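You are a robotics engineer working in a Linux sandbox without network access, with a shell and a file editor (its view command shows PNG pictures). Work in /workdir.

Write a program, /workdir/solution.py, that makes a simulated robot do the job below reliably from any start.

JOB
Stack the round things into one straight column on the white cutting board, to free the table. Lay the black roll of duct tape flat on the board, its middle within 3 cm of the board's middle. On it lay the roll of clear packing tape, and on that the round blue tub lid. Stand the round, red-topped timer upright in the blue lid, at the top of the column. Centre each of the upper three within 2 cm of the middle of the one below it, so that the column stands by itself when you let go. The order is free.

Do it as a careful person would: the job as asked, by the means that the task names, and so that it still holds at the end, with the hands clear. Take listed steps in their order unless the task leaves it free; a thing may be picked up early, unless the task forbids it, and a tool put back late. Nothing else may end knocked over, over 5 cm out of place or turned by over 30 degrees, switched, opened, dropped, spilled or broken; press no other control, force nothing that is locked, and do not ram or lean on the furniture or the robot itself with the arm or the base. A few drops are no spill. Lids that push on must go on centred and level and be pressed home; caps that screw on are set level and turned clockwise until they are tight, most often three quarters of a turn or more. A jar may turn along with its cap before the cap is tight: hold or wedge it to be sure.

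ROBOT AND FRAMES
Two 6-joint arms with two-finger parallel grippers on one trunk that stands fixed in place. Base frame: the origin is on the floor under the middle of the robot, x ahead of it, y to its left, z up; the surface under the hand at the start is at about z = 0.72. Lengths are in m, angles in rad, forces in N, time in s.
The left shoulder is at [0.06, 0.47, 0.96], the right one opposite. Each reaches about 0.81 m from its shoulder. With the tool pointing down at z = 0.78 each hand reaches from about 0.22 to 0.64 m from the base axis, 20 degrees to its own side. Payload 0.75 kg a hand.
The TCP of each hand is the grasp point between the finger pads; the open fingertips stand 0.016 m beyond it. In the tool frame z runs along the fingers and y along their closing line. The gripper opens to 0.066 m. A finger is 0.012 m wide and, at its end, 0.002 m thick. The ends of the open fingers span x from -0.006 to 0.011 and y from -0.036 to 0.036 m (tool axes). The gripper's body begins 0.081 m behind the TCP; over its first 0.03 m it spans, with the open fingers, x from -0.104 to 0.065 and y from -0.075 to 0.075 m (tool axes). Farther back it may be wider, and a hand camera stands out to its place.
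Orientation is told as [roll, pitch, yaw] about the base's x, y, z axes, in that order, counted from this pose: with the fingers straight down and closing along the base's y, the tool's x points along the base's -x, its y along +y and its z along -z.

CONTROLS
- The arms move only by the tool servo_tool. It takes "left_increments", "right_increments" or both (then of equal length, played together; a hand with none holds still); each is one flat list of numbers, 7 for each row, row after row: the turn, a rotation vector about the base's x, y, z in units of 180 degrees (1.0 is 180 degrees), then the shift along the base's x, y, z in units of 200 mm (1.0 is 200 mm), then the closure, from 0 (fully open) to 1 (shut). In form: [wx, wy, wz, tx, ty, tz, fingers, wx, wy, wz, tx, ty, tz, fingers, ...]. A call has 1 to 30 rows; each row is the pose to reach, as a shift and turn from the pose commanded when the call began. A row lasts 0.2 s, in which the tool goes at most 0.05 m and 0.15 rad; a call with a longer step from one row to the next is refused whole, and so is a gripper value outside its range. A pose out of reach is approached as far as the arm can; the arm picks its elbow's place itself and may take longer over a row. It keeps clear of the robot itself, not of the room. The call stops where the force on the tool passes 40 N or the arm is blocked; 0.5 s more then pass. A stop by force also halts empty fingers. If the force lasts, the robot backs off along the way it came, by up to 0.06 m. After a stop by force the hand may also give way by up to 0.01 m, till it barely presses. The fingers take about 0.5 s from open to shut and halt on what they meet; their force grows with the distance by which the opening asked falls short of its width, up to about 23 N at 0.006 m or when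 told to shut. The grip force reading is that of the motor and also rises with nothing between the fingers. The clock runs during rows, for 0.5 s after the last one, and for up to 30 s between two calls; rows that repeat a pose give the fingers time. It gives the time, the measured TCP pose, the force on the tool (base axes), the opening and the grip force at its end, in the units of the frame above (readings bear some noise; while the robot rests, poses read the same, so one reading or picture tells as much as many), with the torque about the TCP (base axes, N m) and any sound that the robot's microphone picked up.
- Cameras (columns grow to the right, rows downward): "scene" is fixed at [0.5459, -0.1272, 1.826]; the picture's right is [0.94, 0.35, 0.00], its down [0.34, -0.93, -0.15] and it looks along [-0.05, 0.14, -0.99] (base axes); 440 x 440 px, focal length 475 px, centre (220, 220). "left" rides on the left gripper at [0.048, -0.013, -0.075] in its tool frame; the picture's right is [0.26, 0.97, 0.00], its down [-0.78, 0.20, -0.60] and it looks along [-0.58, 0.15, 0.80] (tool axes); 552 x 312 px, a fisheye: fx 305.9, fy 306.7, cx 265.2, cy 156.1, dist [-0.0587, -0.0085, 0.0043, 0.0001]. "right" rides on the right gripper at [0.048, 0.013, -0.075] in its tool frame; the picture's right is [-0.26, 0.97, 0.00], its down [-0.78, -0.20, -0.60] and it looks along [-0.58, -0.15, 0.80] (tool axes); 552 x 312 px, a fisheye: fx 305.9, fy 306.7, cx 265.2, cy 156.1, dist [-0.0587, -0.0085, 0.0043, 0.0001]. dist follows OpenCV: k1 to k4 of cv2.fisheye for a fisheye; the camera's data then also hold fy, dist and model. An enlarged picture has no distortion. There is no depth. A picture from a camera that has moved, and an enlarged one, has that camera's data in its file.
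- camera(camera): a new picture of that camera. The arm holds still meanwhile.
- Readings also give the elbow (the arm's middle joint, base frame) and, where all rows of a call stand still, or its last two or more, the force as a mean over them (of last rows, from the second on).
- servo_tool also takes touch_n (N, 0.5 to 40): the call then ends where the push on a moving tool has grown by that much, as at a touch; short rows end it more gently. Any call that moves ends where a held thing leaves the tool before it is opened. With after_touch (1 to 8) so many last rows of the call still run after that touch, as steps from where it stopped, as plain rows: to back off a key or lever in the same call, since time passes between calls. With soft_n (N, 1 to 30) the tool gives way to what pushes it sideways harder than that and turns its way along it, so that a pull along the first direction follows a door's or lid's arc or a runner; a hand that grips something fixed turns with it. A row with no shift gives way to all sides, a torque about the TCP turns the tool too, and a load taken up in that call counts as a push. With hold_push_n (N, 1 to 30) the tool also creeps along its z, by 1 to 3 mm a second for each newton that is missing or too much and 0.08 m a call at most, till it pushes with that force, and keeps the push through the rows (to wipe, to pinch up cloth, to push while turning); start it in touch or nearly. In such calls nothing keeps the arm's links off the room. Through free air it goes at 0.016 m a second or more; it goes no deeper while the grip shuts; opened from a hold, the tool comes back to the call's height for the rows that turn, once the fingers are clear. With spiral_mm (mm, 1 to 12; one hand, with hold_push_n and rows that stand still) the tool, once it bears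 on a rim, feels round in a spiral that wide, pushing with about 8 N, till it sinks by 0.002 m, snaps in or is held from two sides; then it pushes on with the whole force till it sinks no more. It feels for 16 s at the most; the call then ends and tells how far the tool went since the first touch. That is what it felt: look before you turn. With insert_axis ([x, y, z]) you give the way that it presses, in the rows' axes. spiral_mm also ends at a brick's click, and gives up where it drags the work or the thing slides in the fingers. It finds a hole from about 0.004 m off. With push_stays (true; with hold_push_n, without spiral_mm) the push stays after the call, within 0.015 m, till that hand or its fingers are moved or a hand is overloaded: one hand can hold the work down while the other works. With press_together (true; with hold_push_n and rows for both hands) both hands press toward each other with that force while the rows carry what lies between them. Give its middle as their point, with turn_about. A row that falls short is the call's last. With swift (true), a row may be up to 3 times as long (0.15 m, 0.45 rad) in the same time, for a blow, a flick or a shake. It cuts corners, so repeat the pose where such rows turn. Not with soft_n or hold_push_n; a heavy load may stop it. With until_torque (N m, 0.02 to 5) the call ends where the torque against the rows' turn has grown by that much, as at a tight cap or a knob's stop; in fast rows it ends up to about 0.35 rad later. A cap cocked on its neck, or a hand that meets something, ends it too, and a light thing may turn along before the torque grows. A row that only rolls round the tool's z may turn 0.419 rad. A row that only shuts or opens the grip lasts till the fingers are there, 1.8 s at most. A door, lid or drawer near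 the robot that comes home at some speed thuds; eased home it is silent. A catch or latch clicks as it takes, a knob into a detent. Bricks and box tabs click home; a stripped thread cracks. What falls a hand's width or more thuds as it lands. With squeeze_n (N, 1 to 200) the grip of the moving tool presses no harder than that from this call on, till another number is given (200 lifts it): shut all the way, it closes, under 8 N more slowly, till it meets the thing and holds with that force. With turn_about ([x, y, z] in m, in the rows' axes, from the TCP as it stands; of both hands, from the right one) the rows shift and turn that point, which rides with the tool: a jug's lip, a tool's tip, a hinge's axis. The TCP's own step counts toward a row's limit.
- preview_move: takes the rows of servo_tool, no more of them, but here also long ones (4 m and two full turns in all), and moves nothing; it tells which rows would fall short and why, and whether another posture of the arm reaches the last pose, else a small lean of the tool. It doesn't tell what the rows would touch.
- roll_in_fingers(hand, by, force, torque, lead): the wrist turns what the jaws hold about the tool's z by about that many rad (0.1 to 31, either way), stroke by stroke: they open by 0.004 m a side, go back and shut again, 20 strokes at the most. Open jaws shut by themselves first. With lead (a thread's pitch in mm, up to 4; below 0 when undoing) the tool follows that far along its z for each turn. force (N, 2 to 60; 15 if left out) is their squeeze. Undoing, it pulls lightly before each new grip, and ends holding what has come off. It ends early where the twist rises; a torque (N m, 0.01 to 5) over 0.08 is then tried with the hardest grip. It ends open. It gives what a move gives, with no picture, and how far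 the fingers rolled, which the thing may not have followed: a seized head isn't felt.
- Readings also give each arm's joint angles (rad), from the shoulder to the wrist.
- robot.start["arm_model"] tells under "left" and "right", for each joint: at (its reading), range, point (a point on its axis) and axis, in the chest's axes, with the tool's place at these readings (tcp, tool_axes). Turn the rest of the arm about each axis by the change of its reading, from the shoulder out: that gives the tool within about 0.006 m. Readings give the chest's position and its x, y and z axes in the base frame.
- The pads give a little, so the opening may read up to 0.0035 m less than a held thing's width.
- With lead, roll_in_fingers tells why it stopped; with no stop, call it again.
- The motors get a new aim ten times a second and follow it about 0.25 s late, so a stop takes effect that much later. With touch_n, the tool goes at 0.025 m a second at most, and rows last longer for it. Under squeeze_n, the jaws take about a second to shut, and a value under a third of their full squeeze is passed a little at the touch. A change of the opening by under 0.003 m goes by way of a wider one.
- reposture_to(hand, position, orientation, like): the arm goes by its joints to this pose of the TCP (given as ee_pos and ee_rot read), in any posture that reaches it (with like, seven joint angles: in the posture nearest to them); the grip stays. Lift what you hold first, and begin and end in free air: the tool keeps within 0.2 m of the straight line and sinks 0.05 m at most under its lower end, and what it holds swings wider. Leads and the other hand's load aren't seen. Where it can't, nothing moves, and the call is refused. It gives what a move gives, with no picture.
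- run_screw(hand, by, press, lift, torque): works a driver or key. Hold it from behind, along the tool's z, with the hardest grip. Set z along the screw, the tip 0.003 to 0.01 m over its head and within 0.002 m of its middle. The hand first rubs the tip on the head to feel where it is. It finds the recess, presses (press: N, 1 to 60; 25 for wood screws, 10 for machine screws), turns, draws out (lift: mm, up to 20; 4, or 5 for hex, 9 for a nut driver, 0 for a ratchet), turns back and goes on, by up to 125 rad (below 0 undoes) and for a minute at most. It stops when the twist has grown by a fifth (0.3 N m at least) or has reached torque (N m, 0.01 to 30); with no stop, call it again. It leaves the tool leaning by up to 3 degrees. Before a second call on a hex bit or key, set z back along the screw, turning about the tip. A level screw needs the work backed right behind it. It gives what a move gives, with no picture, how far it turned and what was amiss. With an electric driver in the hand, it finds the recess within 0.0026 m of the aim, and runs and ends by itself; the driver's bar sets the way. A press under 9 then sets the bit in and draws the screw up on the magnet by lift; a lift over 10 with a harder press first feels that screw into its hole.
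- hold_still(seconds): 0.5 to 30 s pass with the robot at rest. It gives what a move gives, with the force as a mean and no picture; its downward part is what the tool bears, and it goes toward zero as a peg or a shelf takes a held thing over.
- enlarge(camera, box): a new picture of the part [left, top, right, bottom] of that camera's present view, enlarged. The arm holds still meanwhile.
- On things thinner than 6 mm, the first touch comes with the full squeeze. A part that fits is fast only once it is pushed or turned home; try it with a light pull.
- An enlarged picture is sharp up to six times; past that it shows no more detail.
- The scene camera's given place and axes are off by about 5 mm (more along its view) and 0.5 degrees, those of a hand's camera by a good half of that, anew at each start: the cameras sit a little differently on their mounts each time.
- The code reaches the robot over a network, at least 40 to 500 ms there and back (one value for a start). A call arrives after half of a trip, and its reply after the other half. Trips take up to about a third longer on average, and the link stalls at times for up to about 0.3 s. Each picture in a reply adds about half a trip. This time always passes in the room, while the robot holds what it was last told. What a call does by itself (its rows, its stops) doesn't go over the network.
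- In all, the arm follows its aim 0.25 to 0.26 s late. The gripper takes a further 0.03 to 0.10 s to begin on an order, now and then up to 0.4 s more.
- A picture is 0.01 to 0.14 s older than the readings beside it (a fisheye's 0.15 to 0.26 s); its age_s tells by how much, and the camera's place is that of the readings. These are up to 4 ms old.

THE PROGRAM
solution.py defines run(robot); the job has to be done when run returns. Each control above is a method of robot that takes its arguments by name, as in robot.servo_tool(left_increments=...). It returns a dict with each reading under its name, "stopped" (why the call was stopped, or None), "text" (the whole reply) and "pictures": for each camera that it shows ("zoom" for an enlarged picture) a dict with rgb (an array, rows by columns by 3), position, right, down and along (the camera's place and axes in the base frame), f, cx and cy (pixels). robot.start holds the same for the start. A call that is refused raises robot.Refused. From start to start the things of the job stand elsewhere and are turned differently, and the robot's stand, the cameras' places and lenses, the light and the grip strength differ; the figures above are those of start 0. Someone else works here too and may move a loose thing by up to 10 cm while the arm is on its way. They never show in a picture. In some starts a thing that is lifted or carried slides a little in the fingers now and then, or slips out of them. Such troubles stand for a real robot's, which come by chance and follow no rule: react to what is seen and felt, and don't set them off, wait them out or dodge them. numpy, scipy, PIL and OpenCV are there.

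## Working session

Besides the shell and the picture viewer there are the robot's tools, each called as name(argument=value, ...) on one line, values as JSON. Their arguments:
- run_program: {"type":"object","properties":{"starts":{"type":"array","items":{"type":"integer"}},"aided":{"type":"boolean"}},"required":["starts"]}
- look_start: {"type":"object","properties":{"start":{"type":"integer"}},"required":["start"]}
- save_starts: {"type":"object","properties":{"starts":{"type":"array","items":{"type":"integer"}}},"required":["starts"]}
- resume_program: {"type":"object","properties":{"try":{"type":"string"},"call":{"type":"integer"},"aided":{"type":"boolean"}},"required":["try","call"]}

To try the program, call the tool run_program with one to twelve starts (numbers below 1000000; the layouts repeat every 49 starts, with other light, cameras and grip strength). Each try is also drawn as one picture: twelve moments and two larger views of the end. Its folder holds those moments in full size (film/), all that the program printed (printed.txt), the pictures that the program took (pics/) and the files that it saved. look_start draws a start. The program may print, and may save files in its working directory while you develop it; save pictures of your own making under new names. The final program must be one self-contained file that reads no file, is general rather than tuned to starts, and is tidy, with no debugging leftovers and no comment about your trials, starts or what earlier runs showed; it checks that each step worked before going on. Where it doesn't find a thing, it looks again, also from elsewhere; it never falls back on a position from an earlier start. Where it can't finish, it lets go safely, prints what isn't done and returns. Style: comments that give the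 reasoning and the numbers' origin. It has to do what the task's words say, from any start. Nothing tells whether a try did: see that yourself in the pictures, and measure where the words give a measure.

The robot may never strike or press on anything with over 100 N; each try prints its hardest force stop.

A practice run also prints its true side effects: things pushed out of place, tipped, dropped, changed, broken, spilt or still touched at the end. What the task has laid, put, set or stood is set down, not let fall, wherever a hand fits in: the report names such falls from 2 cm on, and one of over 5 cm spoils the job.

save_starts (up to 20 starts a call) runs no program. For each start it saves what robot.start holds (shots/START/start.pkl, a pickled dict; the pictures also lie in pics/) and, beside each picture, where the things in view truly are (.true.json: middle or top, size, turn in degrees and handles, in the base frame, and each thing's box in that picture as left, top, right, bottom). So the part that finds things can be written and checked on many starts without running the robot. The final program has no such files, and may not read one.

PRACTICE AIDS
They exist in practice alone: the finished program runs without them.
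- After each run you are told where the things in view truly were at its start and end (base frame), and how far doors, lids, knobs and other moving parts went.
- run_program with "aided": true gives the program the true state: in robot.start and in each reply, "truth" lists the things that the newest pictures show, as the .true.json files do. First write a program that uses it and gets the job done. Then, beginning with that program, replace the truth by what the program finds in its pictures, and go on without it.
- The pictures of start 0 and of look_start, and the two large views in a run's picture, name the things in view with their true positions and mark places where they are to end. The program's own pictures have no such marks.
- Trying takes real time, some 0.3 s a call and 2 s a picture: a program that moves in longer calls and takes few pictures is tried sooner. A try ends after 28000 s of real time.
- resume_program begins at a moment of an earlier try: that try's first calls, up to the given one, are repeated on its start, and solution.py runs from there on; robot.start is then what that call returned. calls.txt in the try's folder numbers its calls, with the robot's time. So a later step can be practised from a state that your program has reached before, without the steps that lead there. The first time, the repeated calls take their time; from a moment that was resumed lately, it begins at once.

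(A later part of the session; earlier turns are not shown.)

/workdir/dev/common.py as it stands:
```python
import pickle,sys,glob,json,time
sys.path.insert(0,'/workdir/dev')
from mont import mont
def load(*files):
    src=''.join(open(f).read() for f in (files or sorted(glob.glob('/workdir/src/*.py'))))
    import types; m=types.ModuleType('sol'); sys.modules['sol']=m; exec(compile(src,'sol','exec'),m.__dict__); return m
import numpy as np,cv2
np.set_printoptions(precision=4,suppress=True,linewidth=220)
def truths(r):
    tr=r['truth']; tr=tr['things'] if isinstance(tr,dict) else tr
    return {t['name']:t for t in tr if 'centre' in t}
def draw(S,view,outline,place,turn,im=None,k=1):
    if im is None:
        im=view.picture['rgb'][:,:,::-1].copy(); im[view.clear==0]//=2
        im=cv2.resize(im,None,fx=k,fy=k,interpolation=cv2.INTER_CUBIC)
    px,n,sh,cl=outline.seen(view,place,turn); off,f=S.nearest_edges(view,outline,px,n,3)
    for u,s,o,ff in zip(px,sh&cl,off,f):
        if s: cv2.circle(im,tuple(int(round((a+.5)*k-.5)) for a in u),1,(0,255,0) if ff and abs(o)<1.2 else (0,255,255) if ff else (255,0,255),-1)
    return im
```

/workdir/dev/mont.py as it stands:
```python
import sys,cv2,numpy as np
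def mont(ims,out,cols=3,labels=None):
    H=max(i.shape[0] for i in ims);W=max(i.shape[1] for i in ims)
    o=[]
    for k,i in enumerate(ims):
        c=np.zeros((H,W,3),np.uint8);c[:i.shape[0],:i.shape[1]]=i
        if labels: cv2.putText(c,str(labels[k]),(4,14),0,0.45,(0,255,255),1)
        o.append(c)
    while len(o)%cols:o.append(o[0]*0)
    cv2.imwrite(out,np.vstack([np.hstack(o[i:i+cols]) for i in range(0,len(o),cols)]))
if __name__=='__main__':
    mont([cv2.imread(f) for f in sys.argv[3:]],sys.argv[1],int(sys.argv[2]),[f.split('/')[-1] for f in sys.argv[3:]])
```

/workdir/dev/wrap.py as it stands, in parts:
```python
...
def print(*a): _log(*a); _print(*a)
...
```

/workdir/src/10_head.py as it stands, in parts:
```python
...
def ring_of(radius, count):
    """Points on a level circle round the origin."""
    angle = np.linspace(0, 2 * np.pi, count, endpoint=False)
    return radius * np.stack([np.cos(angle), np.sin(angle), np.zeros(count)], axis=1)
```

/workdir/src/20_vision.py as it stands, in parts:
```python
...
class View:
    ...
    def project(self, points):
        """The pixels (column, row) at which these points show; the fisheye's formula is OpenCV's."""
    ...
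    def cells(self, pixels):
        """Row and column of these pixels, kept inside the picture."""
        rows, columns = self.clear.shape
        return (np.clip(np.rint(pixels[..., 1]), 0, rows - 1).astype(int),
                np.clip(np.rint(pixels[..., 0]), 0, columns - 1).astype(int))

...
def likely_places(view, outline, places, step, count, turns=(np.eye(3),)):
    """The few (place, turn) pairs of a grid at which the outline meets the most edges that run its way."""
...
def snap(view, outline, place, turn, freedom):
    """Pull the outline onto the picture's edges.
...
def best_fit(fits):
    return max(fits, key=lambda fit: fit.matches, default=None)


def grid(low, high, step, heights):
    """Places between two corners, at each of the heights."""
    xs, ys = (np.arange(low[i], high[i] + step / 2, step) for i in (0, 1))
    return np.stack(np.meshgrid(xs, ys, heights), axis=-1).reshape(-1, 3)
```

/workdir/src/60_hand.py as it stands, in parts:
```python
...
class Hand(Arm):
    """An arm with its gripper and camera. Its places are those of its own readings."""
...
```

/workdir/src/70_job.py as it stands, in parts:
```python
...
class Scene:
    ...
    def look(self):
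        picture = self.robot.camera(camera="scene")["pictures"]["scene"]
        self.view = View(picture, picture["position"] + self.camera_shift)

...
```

View /workdir/dev/a.png

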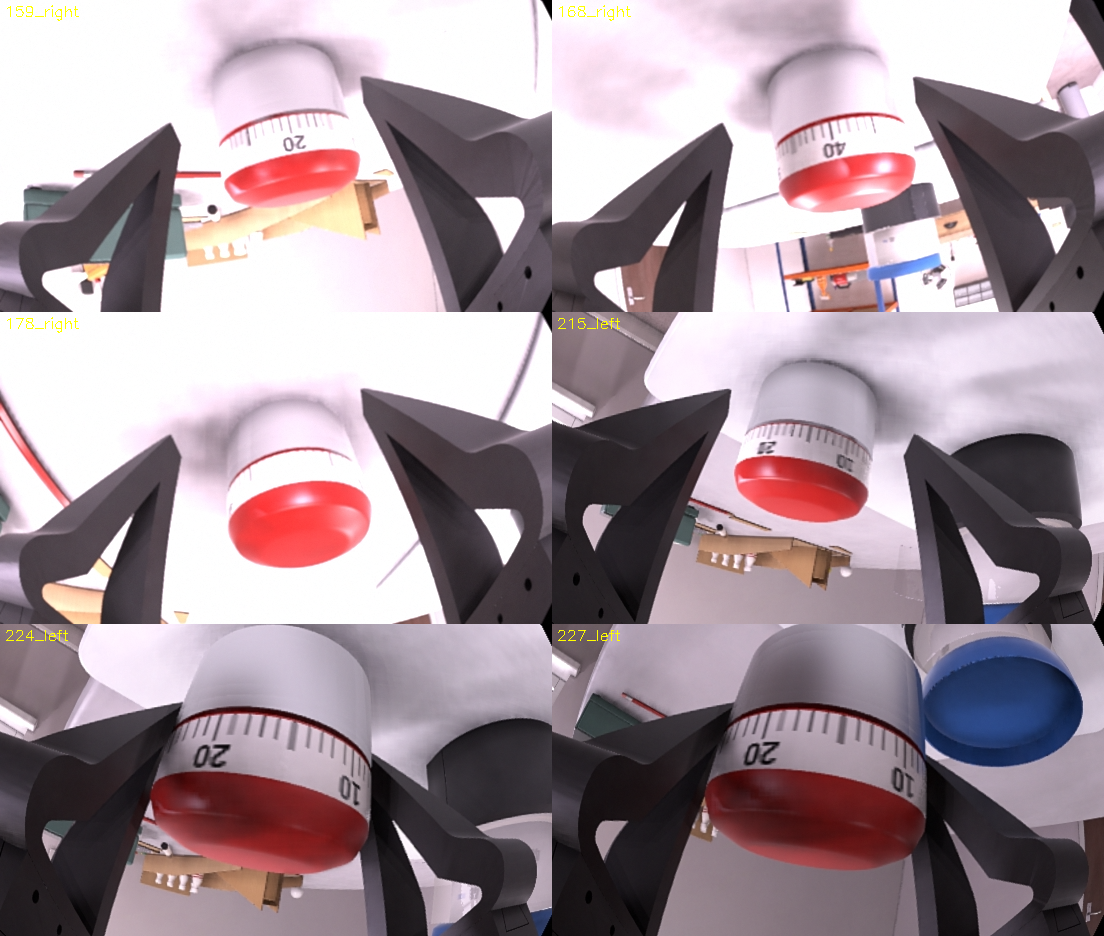

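save_starts(starts=[343043])

```text
shots/343043: start.pkl, pics/000_scene.true.json, pics/000_right.true.json, pics/000_left.true.json
```

```bash
cd /workdir && cat > dev/tim43.py <<'E'
from common import *
S=load()
def pic(d,n):
    p=json.load(open(f'{d}/pics/{n}.json')); p['rgb']=cv2.imread(f'{d}/pics/{n}.png')[:,:,::-1].copy()
    for k in ('position','right','down','along'): p[k]=np.array(p[k])
    return p
d='/workdir/runs/029_start343043'
class R:
    start=pickle.load(open('/workdir/shots/343043/start.pkl','rb'))
    def camera(s,camera): return {'pictures':{camera:s.p}}
r=R(); h=S.Hand(r,'right',dict(r.start),[]); t=S.TIMER; g=np.array([.471,-.307,.72])
for n in ('157_right','159_right','166_right','168_right','178_right'):
    r.p=pic(d,n); v=h.look(); places=S.grid(g-.03,g+.03,0.004,g[2]+np.array([-0.009,0,0.009]))
    f=S.best_fit([S.snap(v,t.outline,*s,S.HAND_FREEDOM) for s in S.likely_places(v,t.outline,places,0.004,3)])
    print(n,f.place,round(f.support,2),round(f.in_view,2),'tilt',round(np.degrees(np.arccos(f.turn[2,2])),1))
    for z in (.061,.056,.054):
        c=v.cells(v.project(f.place+S.ring_of(.015,12)+z*S.UP)); print('    z',z,np.sort(v.tones[2][c]).round(2))
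E
cd dev && python tim43.py
```

```text
157_right [ 0.4772 -0.3113  0.7202] 1.0 1.0 tilt 2.5
    z 0.061 [0.74 0.75 0.75 0.75 0.75 0.75 0.76 0.76 0.76 0.76 0.77 0.77]
    z 0.056 [0.73 0.74 0.75 0.75 0.75 0.75 0.75 0.76 0.76 0.77 0.77 0.77]
    z 0.054 [0.69 0.72 0.73 0.75 0.75 0.76 0.76 0.76 0.76 0.76 0.77 0.77]
159_right [ 0.478  -0.3082  0.723 ] 0.75 1.0 tilt 3.8
    z 0.061 [0.18 0.23 0.24 0.24 0.26 0.27 0.31 0.37 0.38 0.39 0.39 0.4 ]
    z 0.056 [0.45 0.51 0.54 0.61 0.61 0.63 0.66 0.67 0.69 0.69 0.71 0.71]
    z 0.054 [0.64 0.65 0.66 0.66 0.67 0.68 0.68 0.69 0.7  0.7  0.72 0.73]
166_right [ 0.4691 -0.3018  0.713 ] 1.0 1.0 tilt 0.3
    z 0.061 [0.09 0.11 0.13 0.2  0.28 0.32 0.39 0.4  0.44 0.47 0.47 0.47]
    z 0.056 [0.09 0.17 0.18 0.28 0.36 0.43 0.46 0.53 0.53 0.61 0.68 0.69]
    z 0.054 [0.09 0.15 0.27 0.36 0.42 0.46 0.46 0.52 0.6  0.62 0.69 0.7 ]
168_right [ 0.4686 -0.2987  0.7181] 0.75 1.0 tilt 1.3
    z 0.061 [0.05 0.18 0.18 0.19 0.2  0.22 0.25 0.27 0.33 0.33 0.39 0.39]
    z 0.056 [0.03 0.16 0.28 0.29 0.31 0.37 0.4  0.44 0.45 0.47 0.61 0.62]
    z 0.054 [0.02 0.08 0.28 0.34 0.38 0.41 0.53 0.54 0.56 0.59 0.69 0.71]
178_right [ 0.472  -0.3054  0.7171] 1.0 1.0 tilt 1.3
    z 0.061 [0.64 0.64 0.65 0.66 0.66 0.67 0.68 0.69 0.7  0.73 0.74 0.74]
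    z 0.056 [0.59 0.67 0.67 0.67 0.68 0.68 0.68 0.71 0.73 0.73 0.75 0.76]
    z 0.054 [0.61 0.67 0.68 0.68 0.68 0.68 0.69 0.73 0.74 0.74 0.74 0.76]
```

```bash
cd /workdir && md5sum solution.py dev/final_028.py && ls && ls src dev && wc -l src/*.py && cat src/30_things.py
```

```text
cb27c1862b6699e8551103e7686d3c54  solution.py
cb27c1862b6699e8551103e7686d3c54  dev/final_028.py
__pycache__
dev
pics
runs
shots
solution.py
src
start0
dev:
a.png
a1.png
b.png
b0.png
b1.png
base0.py
bias.py
build.sh
c.png
common.py
dims.py
e1.py
e2.py
e3.py
ed.py
final_026.py
final_028.py
fingerfit.py
fp_test.py
giveup.py
h1.py
held.pkl
heldset.py
holds.py
inj_a.py
inject.py
items.pkl
kin.py
late_show.py
lg.py
lid.py
lid45.py
lid45b.py
lint.py
margins.py
margins_cov.py
margins_hand.py
margins_late.py
mont.py
moves.py
near_rep.py
near_test.py
o0.txt
o1.txt
p.png
p1.py
plot.py
s1.py
sheet.py
show.py
src_013
survey_all.py
t1.py
thingfit.py
tim43.py
v1.py
v2.py
v3.py
v4.py
v5.py
wrap.py

src:
10_head.py
20_vision.py
30_things.py
40_arm.py
50_plan.py
60_hand.py
70_job.py
   57 src/10_head.py
  217 src/20_vision.py
  127 src/30_things.py
  208 src/40_arm.py
  140 src/50_plan.py
  250 src/60_hand.py
  261 src/70_job.py
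 1260 total
# ----------------------------------------------------------------------------------------------
# The things. Sizes and tones were measured in close pictures. A place is the middle of a foot.
# ----------------------------------------------------------------------------------------------

@dataclass(eq=False)
class Thing:
    """A round thing of the column: its sizes, its grip and its looks."""
    name: str
    radius: float
    height: float
    seat: float             # height at which the next thing rests on it
    wall: float             # radius of the middle of the pinched wall; 0 if gripped across
    tip_height: float       # how high over its foot the fingertips grip
    opening: float          # how far the fingers are open as they reach round it
    held_width: tuple       # the opening's range with the thing in the fingers
    creep: float            # how far the closing fingers wedge it ahead
    top: np.ndarray         # points on its top
    tones: tuple            # the top's ranges of GREY, BLUE and RED
    outline: Outline

    def hull(self, place, margin):
        """Corners of an upright cylinder round the thing."""
        return np.concatenate([place + ring_of(self.radius + margin, 24) + z * UP for z in (0, self.height)])

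    def has_colour(self, view, places):
        """For each place, whether most of what shows of the top would have the thing's colour."""
        cells = view.cells(view.project(np.asarray(places)[..., None, :] + self.top))
        low, high = np.transpose(self.tones)
        tones, clear = np.moveaxis(view.tones, 0, 2)[cells], view.clear[cells] > 0
        return (((tones > low) & (tones < high)).all(-1) & clear).sum(-1) > 0.6 * clear.sum(-1)

    def fit(self, view, places, step, freedom):
        """The best fit near one of these places, or None if the thing shows at none of them."""
        places = places[self.has_colour(view, places)]
        starts = likely_places(view, self.outline, places, step, 3)
        fits = [snap(view, self.outline, *start, freedom) for start in starts]
        # The things' own edges give a support of 0.8 to 1, chance edges seldom over 0.5.
        return best_fit(f for f in fits if f.support > 0.7 and f.in_view > 0.3 and self.has_colour(view, f.place))


ANY, NEUTRAL = (-9, 9), (-0.15, 0.15)
TOP_EDGE, FOOT_EDGE, FAR_INSIDE = (90, 0), (0, -90), (180, -90)     # the faces that meet in a rim

DUCT_TAPE = Thing(
    "duct tape", radius=0.0575, height=0.048, seat=0.048,
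    wall=0.048, tip_height=0.018, opening=FULL_OPEN, held_width=(0.012, 0.036), creep=0.007,
    top=ring_of(0.049, 12) + 0.048 * UP, tones=((0, 0.68), NEUTRAL, NEUTRAL),
    outline=rim(0.0411, 0.048, GREY, MORE, 0.06)                        # the cardboard core against the black
    + rim(0.0575, 0.048, GREY, LESS, 0.06, faces=TOP_EDGE)
    + rim(0.0575, 0.0, GREY, LESS, 0.06, main=False, faces=FOOT_EDGE))
PACKING_TAPE = Thing(
    "packing tape", radius=0.0525, height=0.048, seat=0.048,
    wall=0.045, tip_height=0.018, opening=FULL_OPEN, held_width=(0.008, 0.032), creep=0.007,
    top=ring_of(0.046, 12) + 0.048 * UP, tones=((0.48, 9), NEUTRAL, NEUTRAL),
    outline=rim(0.040, 0.048, GREY, LESS, 0.03)                         # the core's dark end; the film hardly shows
    + rim(0.0378, 0.048, GREY, MORE, 0.03, main=False, faces=FAR_INSIDE)
    + rim(0.039, 0.0, GREY, LESS, 0.04, main=False, faces=FAR_INSIDE)
    + rim(0.0525, 0.048, GREY, EITHER, 0.02, main=False)
    + rim(0.0525, 0.0, GREY, EITHER, 0.02, main=False, faces=FOOT_EDGE))
LID = Thing(
    "tub lid", radius=0.055, height=0.018, seat=0.004,
    wall=0.054, tip_height=0.008, opening=0.03, held_width=(0.0008, 0.010), creep=0.002,
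    top=ring_of(0.044, 12) + 0.005 * UP, tones=(ANY, (0.09, 9), ANY),   # 0.4 lit, 0.13 in the timer's shade
    outline=rim(0.0546, 0.018, BLUE, MORE, 0.04, faces=TOP_EDGE)
    + rim(0.0544, 0.018, GREY, EITHER, 0.03, main=False, faces=FOOT_EDGE)   # the glossy wall may mirror the table
    + rim(0.0539, 0.003, BLUE, MORE, 0.04, main=False, faces=FOOT_EDGE))
TIMER = Thing(
    "timer", radius=0.031, height=0.062, seat=0.062,
    wall=0.0, tip_height=0.016, opening=FULL_OPEN, held_width=(0.052, 0.0645), creep=0.0,
    top=ring_of(0.015, 12) + 0.061 * UP, tones=(ANY, ANY, (0.25, 9)),
    outline=rim(0.0309, 0.0502, RED, MORE, 0.08, faces=(10, -90))       # the red cap's foot and rounded shoulder
    + rim(0.0295, 0.0557, RED, MORE, 0.08, faces=(10, 55))
    + rim(0.026, 0.0586, RED, MORE, 0.08, faces=(55, 90)))
COLUMN = [DUCT_TAPE, PACKING_TAPE, LID, TIMER]


def level_of(thing):
    """The height of the thing's foot in the finished column."""
    return BOARD_Z + sum(lower.seat for lower in COLUMN[:COLUMN.index(thing)])


BOARD_HALF = np.array([0.23, 0.157])        # half its length and width


def board_outline():
    """The straight parts of the top face's edges; the corners are rounded over 0.025 m."""
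    x, y = BOARD_HALF
    strokes = []
    for s in (1, -1):
        strokes += [stroke([0.025 - x, s * y, 0], [x - 0.025, s * y, 0], [0, s, 0], 20, MORE, 0.03),
                    stroke([s * x, 0.025 - y, 0], [s * x, y - 0.025, 0], [s, 0, 0], 14, MORE, 0.03)]
    return sum(strokes[1:], strokes[0])


def finger_outline():
    """The open fingers as their camera sees them, in tool axes: end, far inner edge, near outer edge."""
    strokes = []
    for s in (1, -1):
        strokes += [stroke([-0.0009, s * 0.033, 0.016], [0.0068, s * 0.033, 0.016], [0, -s, 0], 6, LESS, 0.08),
                    stroke([-0.0026, s * 0.0332, 0.014], [-0.0161, s * 0.0369, -0.024], [0, -s, 0], 14, LESS, 0.08),
                    stroke([0.008, s * 0.036, 0.015], [0.012, s * 0.0436, -0.004], [1, 0, 1], 12, LESS, 0.08)]
    return sum(strokes[1:], strokes[0])


def finger_hull(side, opening, depths):
    """Corners of one finger's cross-sections at these distances behind its tip, in tool axes.

    The tip's size is given with the task; the tapers are those that the hand's camera shows.
    """
    return np.array([[x, side * (opening / 2 + y), 0.016 - d] for d in depths
                     for x in (-0.002 - 0.36 * d, 0.008 + 0.25 * d) for y in (0.1 * d, 0.003 + 0.45 * d)])


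BOARD, FINGERS = board_outline(), finger_outline()


def fit_board(view, freedom, last=None):
    """The board where it was last, or else anywhere in front of the robot; None if it does not show."""
    def best_of(starts):
        fits = [snap(view, BOARD, *start, freedom) for start in starts]
        return best_fit(f for f in fits if f.support > 0.65 and f.in_view > 0.6 and abs(f.place[2] - BOARD_Z) < 0.04)

    fit = best_of([(last.place, last.turn)]) if last else None
    turns = [about_z(angle) for angle in np.radians(np.arange(-90, 90, 5))]
    places = grid([0.3, -0.35], [0.8, 0.35], 0.015, [BOARD_Z])
    return fit or best_of(likely_places(view, BOARD, places, 0.015, 4, turns))
```

```bash
cd /workdir && cat src/60_hand.py
```

```text
# ----------------------------------------------------------------------------------------------
# The hands: looking closely, gripping, carrying and setting down
# ----------------------------------------------------------------------------------------------

TRAVEL_Z = 0.94         # for empty hands: over the finished column (0.89) and all else on the table
HAND_FREEDOM = np.array([0.01, 0.01, 0.01, 0.05, 0.05, 0.0])    # a hand's camera is off by about 3 degrees
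HELD_FREEDOM = np.array([0.004, 0.004, 0.004, 0.08, 0.08, 0.0])     # about a step of the search for a held thing


class Hand(Arm):
    """An arm with its gripper and camera. Its places are those of its own readings."""

    def __init__(self, robot, name, readings, links):
        super().__init__(robot, name, readings)
        self.links = links      # shared by both hands: (hand, place in the scene, that hand's offset there)
        self.gripped = None     # the thing on which the fingers shut last
        picture = robot.start["pictures"][name]
        self.camera_place = (picture["position"] - self.point) @ self.axes
        self.camera_axes = View(picture).axes @ self.axes
        # The camera sits some millimetres off its given place; the fingers in its picture tell how.
        view = View(picture, self.camera_place, self.camera_axes)
        shifts = grid([-0.01, -0.01], [0.01, 0.01], 0.002, np.arange(-0.012, 0.0121, 0.002))
        fits = [snap(view, FINGERS, *start, np.array([0.01, 0.01, 0.01, 0, 0, 0]))
                for start in likely_places(view, FINGERS, shifts, 0.002, 1)]
        self.camera_shift = next((-fit.place for fit in fits if fit.support > 0.6), np.zeros(3))

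    def link(self, scene_place, place):
        """Note where this hand's readings put a place of the scene; its older notes from near by go."""
        self.links[:] = [link for link in self.links if link[0] is not self or apart(link[1], scene_place) > 0.08]
        self.links.append((self, scene_place, at_height(place - scene_place, 0.0)))

    def from_scene(self, places):
        """Places of the scene in this hand's readings, judged mostly by the nearest notes.

        The two arms' readings differ by up to 2 cm, so the other's notes only serve for a start.
        """
        links = [link for link in self.links if link[0] is self] or self.links
        if not links:
            return places
        weights = np.stack([1 / (np.abs(flat(places - there)) ** 2 + 0.05 ** 2) for _, there, _ in links], axis=-1)
        return places + weights / weights.sum(-1, keepdims=True) @ np.array([link[2] for link in links])

    def look(self, shrink=1):
        """A picture from the hand's camera, with the fingers masked out."""
        picture = shrunk(self.robot.camera(camera=self.name)["pictures"][self.name], shrink)
        axes = np.array([picture[k] for k in ("right", "down", "along")]).T @ self.camera_axes
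        view = View(picture, picture["position"] + axes @ self.camera_shift)
        tcp = picture["position"] - axes @ self.camera_place
        for side in (1, -1):
            for depths in ((0.0, 0.02), (0.02, 0.04), (0.04, 0.06), (0.06, 0.075)):
                view.paint(view.clear, tcp + finger_hull(side, self.width, depths) @ axes.T)
        view.clear = cv2.erode(view.clear, np.ones((9, 9), np.uint8))
        return view

    def sight(self, thing, guess, spread, grip):
        """The thing's place by this hand's camera, within `spread` of the guess.

        It is measured at the offset `grip`, where the fingers are to go, in case the thing leans.
        """
        places = grid(guess - spread, guess + spread, 0.004, guess[2] + np.array([-0.009, 0.0, 0.009]))
        fit = thing.fit(self.look(), places, 0.004, HAND_FREEDOM)
        if fit is None and thing is PACKING_TAPE:   # its faint edges blur from near by; half the size sharpens them
            fit = thing.fit(self.look(shrink=2), places, 0.004, HAND_FREEDOM)
        if fit is None:
            raise Trouble(f"the {self.name} hand's camera does not show the {thing.name} where it was")
        way = fit.place + fit.turn @ grip - self.point
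        # A slight lean is the hand's own, which is up to 6 degrees off its readings, so the true
        # way to the thing is turned back by as much. A greater one is the thing's.
        return self.point + (way @ fit.turn if fit.turn[2, 2] > np.cos(0.11) else way) - grip

    def travel(self, pose, obstacles=()):
        """Take the empty hand up, across and down to the pose."""
        points = hand_points(FULL_OPEN)
        pose = self.within_reach(pose)
        pose = pose.shifted(lift_needed(pose, points, obstacles) * UP)
        self.follow([*way_over(self.pose, pose, TRAVEL_Z, points, obstacles), pose], 0.16)
        self.settle(pose, 0.008)

    def park(self):
        """Go out to the side, clear of the things and of the scene camera's view of them."""
        self.let_go()
        home = Pose(np.array([0.27, self.side * 0.70, 1.0]), self.side * 0.8, 0.0)
        if np.linalg.norm(self.point - home.point) > 0.03:
            self.travel(home)
        if self.width < FULL_OPEN - 0.002:
            self.set_fingers(FULL_OPEN)

    @property
    def is_laden(self):
        """Whether the shut fingers have something between them; the lid's wall reads 1.6 mm or more."""
        return self.opening == 0.0 and self.width > 0.0008

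    @staticmethod
    def way_out(thing, pose):
        """From a grip to where the open fingers are clear of the thing."""
        if thing.wall:
            return -pose.axes[:, 2] * (thing.height - thing.tip_height + 0.018) / np.cos(pose.tilt)
        # The timer leaves 2 mm to each finger. Coming from behind, a finger that touches it only
        # nudges it into line; from above it would jam on the cap.
        return 0.025 * UP - 0.05 * pose.ahead

    def pick(self, thing, scene_place, plan, obstacles):
        """Measure the thing from afar and from near by, and grip it."""
        def pose_at(place):
            return grip_pose(thing, place, plan.pick_heading, plan.tilt, plan.side)

        place = self.from_scene(scene_place)
        grip = about_z(plan.pick_heading) @ [0.0, plan.side * thing.wall, thing.height - 0.01]
        # This far ahead of the fingers, the whole of a thing's top shows between and over them.
        far = Pose(place + thing.height * UP, plan.pick_heading, min(plan.tilt, 0.4))
        self.travel(far.shifted(-far.axes @ [-0.046, 0.0, 0.10]), obstacles)
        seen = self.sight(thing, place, 0.04, grip)
        if apart(seen, place) > 0.04:       # twice what the cameras may disagree by
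            raise Trouble(f"the {thing.name} has been moved")
        way_out = self.way_out(thing, pose_at(seen))
        self.follow([pose_at(seen).shifted(way_out + 0.03 * UP), pose_at(seen).shifted(way_out)], 0.08)
        for _ in range(3):                  # the camera's errors shrink with the distance
            self.settle(pose_at(seen).shifted(way_out), 0.002)
            before, seen = seen, self.sight(thing, seen, 0.016, grip)
            if np.linalg.norm(seen - before) < 0.005:
                break
        self.link(scene_place, seen)
        if self.reach_left(pose_at(seen)) < -0.006:
            raise Trouble(f"the {thing.name} lies beyond the reach of this grip")
        if thing.opening < FULL_OPEN:
            self.set_fingers(thing.opening)
        self.settle(pose_at(seen).shifted(way_out), 0.002)
        self.follow([pose_at(seen)], 0.035)
        self.settle(pose_at(seen), 0.003, blocked=0.014)    # short by more, a finger has come down on the thing
        self.gripped = thing
        self.set_fingers(0.0, rows=6)
        if not thing.held_width[0] < self.width < thing.held_width[1]:
            width = self.width
            self.release(thing)
            raise Trouble(f"the fingers closed to {width * 1000:.1f} mm, which is no grip on the {thing.name}")

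    def droop(self, thing, plan, before):
        """How much lower than planned the held thing's foot hangs; as before if the camera can't tell."""
        if not self.is_laden:
            raise Trouble(f"the {thing.name} has slipped from the fingers")
        level = self.axes @ Pose(0, 0.0, plan.tilt).axes.T
        planned = self.point - level @ grip_offset(thing, plan.tilt, plan.side)
        # Between the flat pads it can only slide and swing in their plane.
        slides = grid([-0.015, 0], [0.021, 0], 0.003, np.arange(thing.tip_height - thing.height, 0.007, 0.003))
        swings = [level @ Rotation.from_rotvec([0, angle, 0]).as_matrix() for angle in np.linspace(-0.45, 0.45, 7)]
        view = self.look(shrink=2)      # so near, edges are twice as wide as the fit expects
        fits = [snap(view, thing.outline, *start, HELD_FREEDOM)
                for start in likely_places(view, thing.outline, planned + slides @ level.T, 0.003, 4, swings)]
        fit = best_fit(f for f in fits if f.support > 0.75 and f.in_view > 0.15)
        if fit is None:
            return before
        return max(planned[2] - (fit.place + ring_of(thing.radius, 16) @ fit.turn.T)[:, 2].min(), 0.0)

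    def carry(self, thing, pose, plan, obstacles, check):
        """Take the held thing, low over the table, to just over this pose. Returns its droop.

        The hand stops to see how the thing hangs when it is up, before it passes over what it is
        to stand on, and over that. At the last two stops, `check` may object to going on.
        """
        offset, lean = grip_offset(thing, plan.tilt, plan.side), Pose(0, 0.0, plan.tilt).axes
        foot = np.concatenate([ring_of(thing.radius, 16), ring_of(thing.radius / 2, 6)])
        points = np.concatenate([hand_points(self.width), (foot - offset) @ lean])
        start, end = self.pose._replace(tilt=plan.tilt).shifted(0.03 * UP), pose.shifted(CLEARANCE * UP)
        way = [*way_over(start, end, BOARD_Z + CLEARANCE + offset[2], points, obstacles), end]
        middles = [p.point - about_z(p.heading) @ offset for p in way]
        near = sum(apart(middle, middles[-1]) > thing.radius + DUCT_TAPE.radius + 0.015 for middle in middles)
        self.follow(way[:1], 0.06)
        droop = self.droop(thing, plan, 0.01)       # pinched rings mostly droop by about that much
        for leg in (way[:near], way[max(near - 1, 0):]) if near > 1 else (way,):
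            self.follow([p.shifted(droop * UP) for p in leg], 0.1)
            self.settle(leg[-1].shifted(droop * UP), 0.004)
            check()
            droop = self.droop(thing, plan, droop)
        return droop

    def feel_down(self, most):
        """Lower the hand until it stays behind its command. Returns whether it did within `most`.

        The force readings are swamped by friction, but the joints are soft: at about 1 N for each
        millimetre, 5 mm tell that the weight has been taken over, and press very little.
        """
        step, behind = 0.003, 0.0
        for _ in range(int(most / step)):
            before = self.point[2]
            self.send([np.array([0, 0, 0, 0, 0, -step])])
            # Forgetting a little at each step keeps the slow changes of friction from adding up.
            behind = max(behind + step - (before - self.point[2]) - 0.0005, 0.0)
            if behind > 0.005:
                self.send([np.array([0, 0, 0, 0, 0, behind])] * 2)
                return True
        return False

    def set_down(self, thing, pose, droop):
        """Lower the held thing from just over this pose until it stands."""
        # The readings' height errs by up to 13 mm from one posture to another.
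        low = pose.shifted((droop + 0.014) * UP)
        # The joints must be under way downward first, or their friction would feel like a touch.
        if self.point[2] < low.point[2] + 0.012:
            self.follow([low.shifted(0.02 * UP)], 0.04)
        top = self.point[2]
        for _ in range(3):
            self.follow([low], 0.025)
            if self.point[2] < top - 0.005:
                break
        if not self.feel_down(droop + 0.042):
            raise Trouble(f"the {thing.name} met nothing to stand on")

    def release(self, thing):
        """Open the fingers a little, so that they drag nothing, and draw them out the way they came in."""
        pose = self.pose
        self.set_fingers(min(self.width + 0.014, FULL_OPEN))
        clear = pose.shifted(self.way_out(thing, pose))
        self.follow([clear, clear.shifted(0.02 * UP)], 0.04)

    def put(self, thing, scene_place, heading, plan, obstacles, check=lambda: None):
        """Carry the held thing to this place and leave it there. Returns where, by the readings."""
        place = self.from_scene(scene_place)
        pose = grip_pose(thing, place, heading, plan.tilt, plan.side)
        pose = pose.shifted(-thing.creep * pose.ahead)
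        self.set_down(thing, pose, self.carry(thing, pose, plan, obstacles, check))
        place = place + at_height(self.point - pose.point, 0.0)
        self.release(thing)
        return place

    def let_go(self):
        """Set whatever is still in the fingers down on what is right below it."""
        if self.is_laden:
            with suppress(Trouble):     # a stop on the way down is a touch as well
                self.follow([self.pose.shifted(-0.01 * UP)], 0.025)
                self.feel_down(self.point[2] - TABLE_Z)
            self.release(self.gripped)

    def search(self, fit_in):
        """Look over the table from three places until `fit_in` finds something in a view.

        Returns the fit, with its place in the scene, and that view; or None.
        """
        found = None
        for heading in self.side * np.array([-0.5, 0.1, -1.0]):
            pose = Pose(at_height(self.shoulder, 1.02), heading, 0.0)
            self.travel(pose.shifted(0.32 * pose.ahead))
            view = self.look()
            fit = fit_in(view)
            if fit and abs(fit.place[2] - TABLE_Z) < 0.035:
                found = fit._replace(place=2 * fit.place - self.from_scene(fit.place)), view
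                break
        self.park()
        return found
```

```bash
cd /workdir && cat src/70_job.py
```

```text
# ----------------------------------------------------------------------------------------------
# The scene camera
# ----------------------------------------------------------------------------------------------

Sighting = namedtuple("Sighting", "place lean view")
TABLE_AREA = ([0.15, -0.7], [0.95, 0.7])    # from the robot's bench to beyond the arms' reach


class Scene:
    """The table as the fixed camera sees it. Its places may all be off by 2 cm, but alike."""

    def __init__(self, robot):
        self.robot = robot
        self.camera_shift = np.zeros(3)
        self.view = self.board = None

    def look(self):
        picture = self.robot.camera(camera="scene")["pictures"]["scene"]
        self.view = View(picture, picture["position"] + self.camera_shift)

    def close_up(self, place):
        """An enlarged picture of 13 cm to each side of this place."""
        half = 0.13 * self.view.scale_at(place)
        middle = np.clip(self.view.project(place), half, np.array(self.view.clear.shape[::-1]) - half)
        box = [int(round(x)) for x in (*(middle - half), *(middle + half))]
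        picture = self.robot.enlarge(camera="scene", box=box)["pictures"]["zoom"]
        return View(picture, picture["position"] + self.camera_shift)

    def find_board(self):
        """Whether the board shows in the present view. The first time, its size corrects the camera's height."""
        fit = fit_board(self.view, np.array([0.02, 0.02, 0.0 if self.board else 0.01, 0, 0, 0.1]), self.board)
        if fit:
            self.camera_shift += (BOARD_Z - fit.place[2]) * UP
            self.view.position += (BOARD_Z - fit.place[2]) * UP
            self.board = fit._replace(place=at_height(fit.place, BOARD_Z))
        return fit is not None

    def heights_at(self, thing, place):
        """The heights at which the thing may stand here: on table or board, or in the column."""
        on_board = (np.abs((place - self.board.place) @ self.board.turn)[:2] < BOARD_HALF).all()
        ground = BOARD_Z if on_board else TABLE_Z
        return sorted({ground, level_of(thing) if apart(place, self.board.place) < 0.14 else ground})

    def measure(self, thing, guess, spread=0.04, cover=()):
        """The thing within `spread` of the guess, from an enlarged picture, or None.

        `cover` holds the things that hide a part of it, with their places.
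        """
        view = self.close_up(guess + thing.height * UP)
        for other, place in cover:
            view.paint(view.clear, other.hull(place, 0.003))
        places = grid(guess - spread, guess + spread, 0.003, self.heights_at(thing, guess))
        fit = thing.fit(view, places, 0.003, np.array([0.01, 0.01, 0.01, 0.03, 0.03, 0]))
        if fit is None:
            return None
        # Its size in the picture tells its height within 2.5 cm: enough to tell what it stands on.
        top = fit.place + thing.height * fit.turn[:, 2]
        foot = top[2] - thing.height
        height = min(self.heights_at(thing, top), key=lambda z: abs(z - foot))
        if abs(height - foot) > 0.03:
            height = foot
        if height < TABLE_Z:
            return None
        ray = top - view.position
        place = at_height(top + ray * (height - foot) / ray[2], height)
        return Sighting(place, np.arccos(min(fit.turn[2, 2], 1.0)), view)

    def search(self, thing):
        """Try the likeliest places of the whole view, one after the other."""
        middle = self.board.place
        places = np.concatenate([grid(*TABLE_AREA, 0.008, [TABLE_Z]),
                                 grid(middle - 0.06, middle + 0.06, 0.008, [level_of(thing)])])
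        places = places[thing.has_colour(self.view, places)]
        guesses = likely_places(self.view, thing.outline, places, 0.008, 4)
        return next(filter(None, (self.measure(thing, place) for place, _ in guesses)), None)


# ----------------------------------------------------------------------------------------------
# The job
# ----------------------------------------------------------------------------------------------

MOST_MOVES = 20         # four to eight are needed if nothing goes wrong


def patiently(step):
    """Try a step that does no harm when repeated, up to three times."""
    for _ in range(2):
        try:
            return step()
        except Trouble as trouble:
            print(f"Once more after this: {trouble}.")
    return step()


class Job:
    """Look, make the one move that is due, and look again, until the column stands."""

    def __init__(self, robot):
        readings, links = dict(robot.start), []
        self.hands = [Hand(robot, name, readings, links) for name in ("left", "right")]
        self.scene = Scene(robot)
        self.seen = {}                                  # each thing's latest sighting
        self.set_downs = dict.fromkeys(COLUMN, 0)       # how often each has been put on the column
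        self.unsettled = set()                          # things that left the fingers without a set-down
        self.undone = COLUMN                            # what the last full look did not show in place
        self.misses = []                                # (hand, place, heading) of grips that went wrong
        self.last_put = None                            # (hand, thing, where by the hand's readings)

    def things_on(self, thing):
        """The things that were last seen on this one, directly or higher up."""
        place = self.seen[thing].place
        return [other for other, (there, *_) in self.seen.items()
                if apart(there, place) < 0.05 and there[2] + other.height > place[2] + thing.height]

    def search_from_hands(self, fit_in, name):
        """What the scene camera misses is looked for from both hands. Returns a fit and its view."""
        found = next(filter(None, (hand.search(fit_in) for hand in self.hands)), None)
        if found is None:
            raise Trouble(f"no camera shows the {name} resting level")
        return found

    def find_board(self):
        if not self.scene.find_board():
            freedom = HAND_FREEDOM + [0, 0, 0, 0, 0, 0.1]
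            fit, _ = self.search_from_hands(lambda view: fit_board(view, freedom), "cutting board")
            self.scene.board = fit._replace(place=at_height(fit.place, BOARD_Z))

    def find(self, thing):
        """Look where the thing was last, then all over the table, then from the hands."""
        sighting = None
        if thing in self.seen:
            cover = [(other, self.seen[other].place) for other in self.things_on(thing)]
            if thing is LID or not cover:   # a roll's top does not show under a thing; the lid's rim does
                sighting = self.scene.measure(thing, self.seen[thing].place, cover=cover)
            if cover:                       # what still bears another thing cannot be elsewhere
                return sighting or self.seen[thing]
        sighting = sighting or self.scene.search(thing)
        if sighting is None:
            places = grid(*TABLE_AREA, 0.008, [TABLE_Z + 0.005])
            fit, view = self.search_from_hands(lambda view: thing.fit(view, places, 0.008, HAND_FREEDOM), thing.name)
            sighting = Sighting(at_height(fit.place, self.scene.heights_at(thing, fit.place)[0]), 0.0, view)
        return sighting

    def survey(self):
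        """With the hands parked, bring all sightings up to date, from the column's top down."""
        for hand in self.hands:
            hand.park()
        self.scene.look()
        self.find_board()
        for thing in reversed(COLUMN):
            self.seen[thing] = self.find(thing)
        if self.last_put:
            hand, thing, place = self.last_put
            if apart(hand.from_scene(self.seen[thing].place), place) < 0.03:
                hand.link(self.seen[thing].place, place)
            self.last_put = None

    def goal_of(self, thing):
        below = self.scene.board if thing is COLUMN[0] else self.seen[COLUMN[COLUMN.index(thing) - 1]]
        return at_height(below.place, level_of(thing))

    def is_in_place(self, thing):
        """Whether it stands level at its height and well within its limit (3 cm or 2 cm).

        What is off by over 0.7 of the limit is set again, once; after that 0.85 will do, which
        still leaves the 3 mm by which the pictures may err. What fell into place is set again too.
        """
        sighting, goal = self.seen[thing], self.goal_of(thing)
        settled = self.set_downs[thing] > 1 or self.things_on(thing)
        limit = (0.03 if thing is COLUMN[0] else 0.02) * (0.85 if settled else 0.7)
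        upright = sighting.lean < 0.25      # a glossy side can feign 0.15 rad
        return (apart(sighting.place, goal) < limit and abs(sighting.place[2] - goal[2]) < 0.001
                and upright and thing not in self.unsettled)

    def next_move(self):
        """The thing to move and its goal; the goal is None if the move is only to make room."""
        thing, *upper = self.undone
        goal = self.goal_of(thing)
        in_the_way = self.things_on(thing) + [
            other for other in upper if apart(self.seen[other].place, goal) < other.radius + thing.radius + 0.005]
        if in_the_way:
            return max(in_the_way, key=lambda other: self.seen[other].place[2] + other.height), None
        return thing, goal

    def obstacles(self, things, hand=None):
        places = [hand.from_scene(self.seen[t].place) if hand else self.seen[t].place for t in things]
        return [Obstacle(place, t.radius, place[2] + t.height) for t, place in zip(things, places)]

    def free_spots(self, thing):
        """Places on the board with room for the fingers, away from its middle and the other things."""
        board, half = self.scene.board, BOARD_HALF - thing.radius - 0.015
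        taken = [board.place] + [sighting.place for other, sighting in self.seen.items() if other is not thing]
        spots = board.place + grid(-half, half, half[1] / 3, [0.0]) @ board.turn.T
        return [spot for spot in spots if all(apart(spot, place) > thing.radius + 0.085 for place in taken)]

    def check_support(self, thing):
        """Make sure that what the thing is to stand on has not been moved meanwhile, unless the arm hides it."""
        if thing is COLUMN[0]:
            return      # the board is wide enough to take the roll even after a shift of 10 cm
        below = COLUMN[COLUMN.index(thing) - 1]
        now = self.scene.measure(below, self.seen[below].place, spread=0.1)
        if now and apart(now.place, self.seen[below].place) > 0.02:
            self.seen[below] = now
            raise Trouble(f"the {below.name} has been moved")

    def move(self, thing, goal):
        """One grip: take the thing to its goal, or to a spot from which another grip can."""
        sighting = self.seen[thing]
        others = [other for other in COLUMN if other is not thing]
        # What the thing stands on, or is to stand on, lies below the fingers in any case.
        beside = [other for other in others if thing not in self.things_on(other)
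                  and (goal is None or apart(self.seen[other].place, goal) > 0.04)]
        plan = plan_move(self.hands, thing, sighting, goal, self.free_spots(thing), self.obstacles(beside), self.misses)
        hand, arrives = plan.arm, plan.goal is goal
        try:
            hand.pick(thing, sighting.place, plan, self.obstacles(others, hand))
        except Trouble:
            self.misses.append((hand, sighting.place, plan.pick_heading))
            raise
        self.unsettled.add(thing)
        try:
            put = hand.put(thing, plan.goal, plan.place_heading, plan, self.obstacles(others, hand),
                           lambda: arrives and self.check_support(thing))
        except Trouble:
            if hand.is_laden:       # a chance slip is no fault of the plan, but anything else may be
                self.misses.append((hand, plan.goal, plan.place_heading))
                hand.put(thing, sighting.place, plan.pick_heading, plan, self.obstacles(others, hand))
            raise
        self.unsettled.remove(thing)
        self.seen[thing] = sighting._replace(place=plan.goal)
        self.set_downs[thing] += arrives
        self.last_put = (hand, thing, put)

    def do(self):
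        """Go on until a look shows the finished column; raises Trouble if that cannot be had."""
        for moves_left in range(MOST_MOVES, -1, -1):
            patiently(self.survey)
            self.undone = list(dropwhile(self.is_in_place, COLUMN))
            if not self.undone:
                return
            if moves_left:
                try:
                    self.move(*self.next_move())
                except Trouble as trouble:
                    print(f"Looking again after this: {trouble}.")
        raise Trouble(f"{MOST_MOVES} moves were not enough")


def run(robot):
    """Build the column, or else set down what is held, park the hands and tell what is left."""
    job = Job(robot)
    try:
        job.do()
        print("The column stands.")
    except Trouble as trouble:
        for hand in job.hands:
            with suppress(Trouble):
                patiently(hand.park)
        print(f"Giving up: {trouble}. Not stacked: {', '.join(thing.name for thing in job.undone)}.")
```

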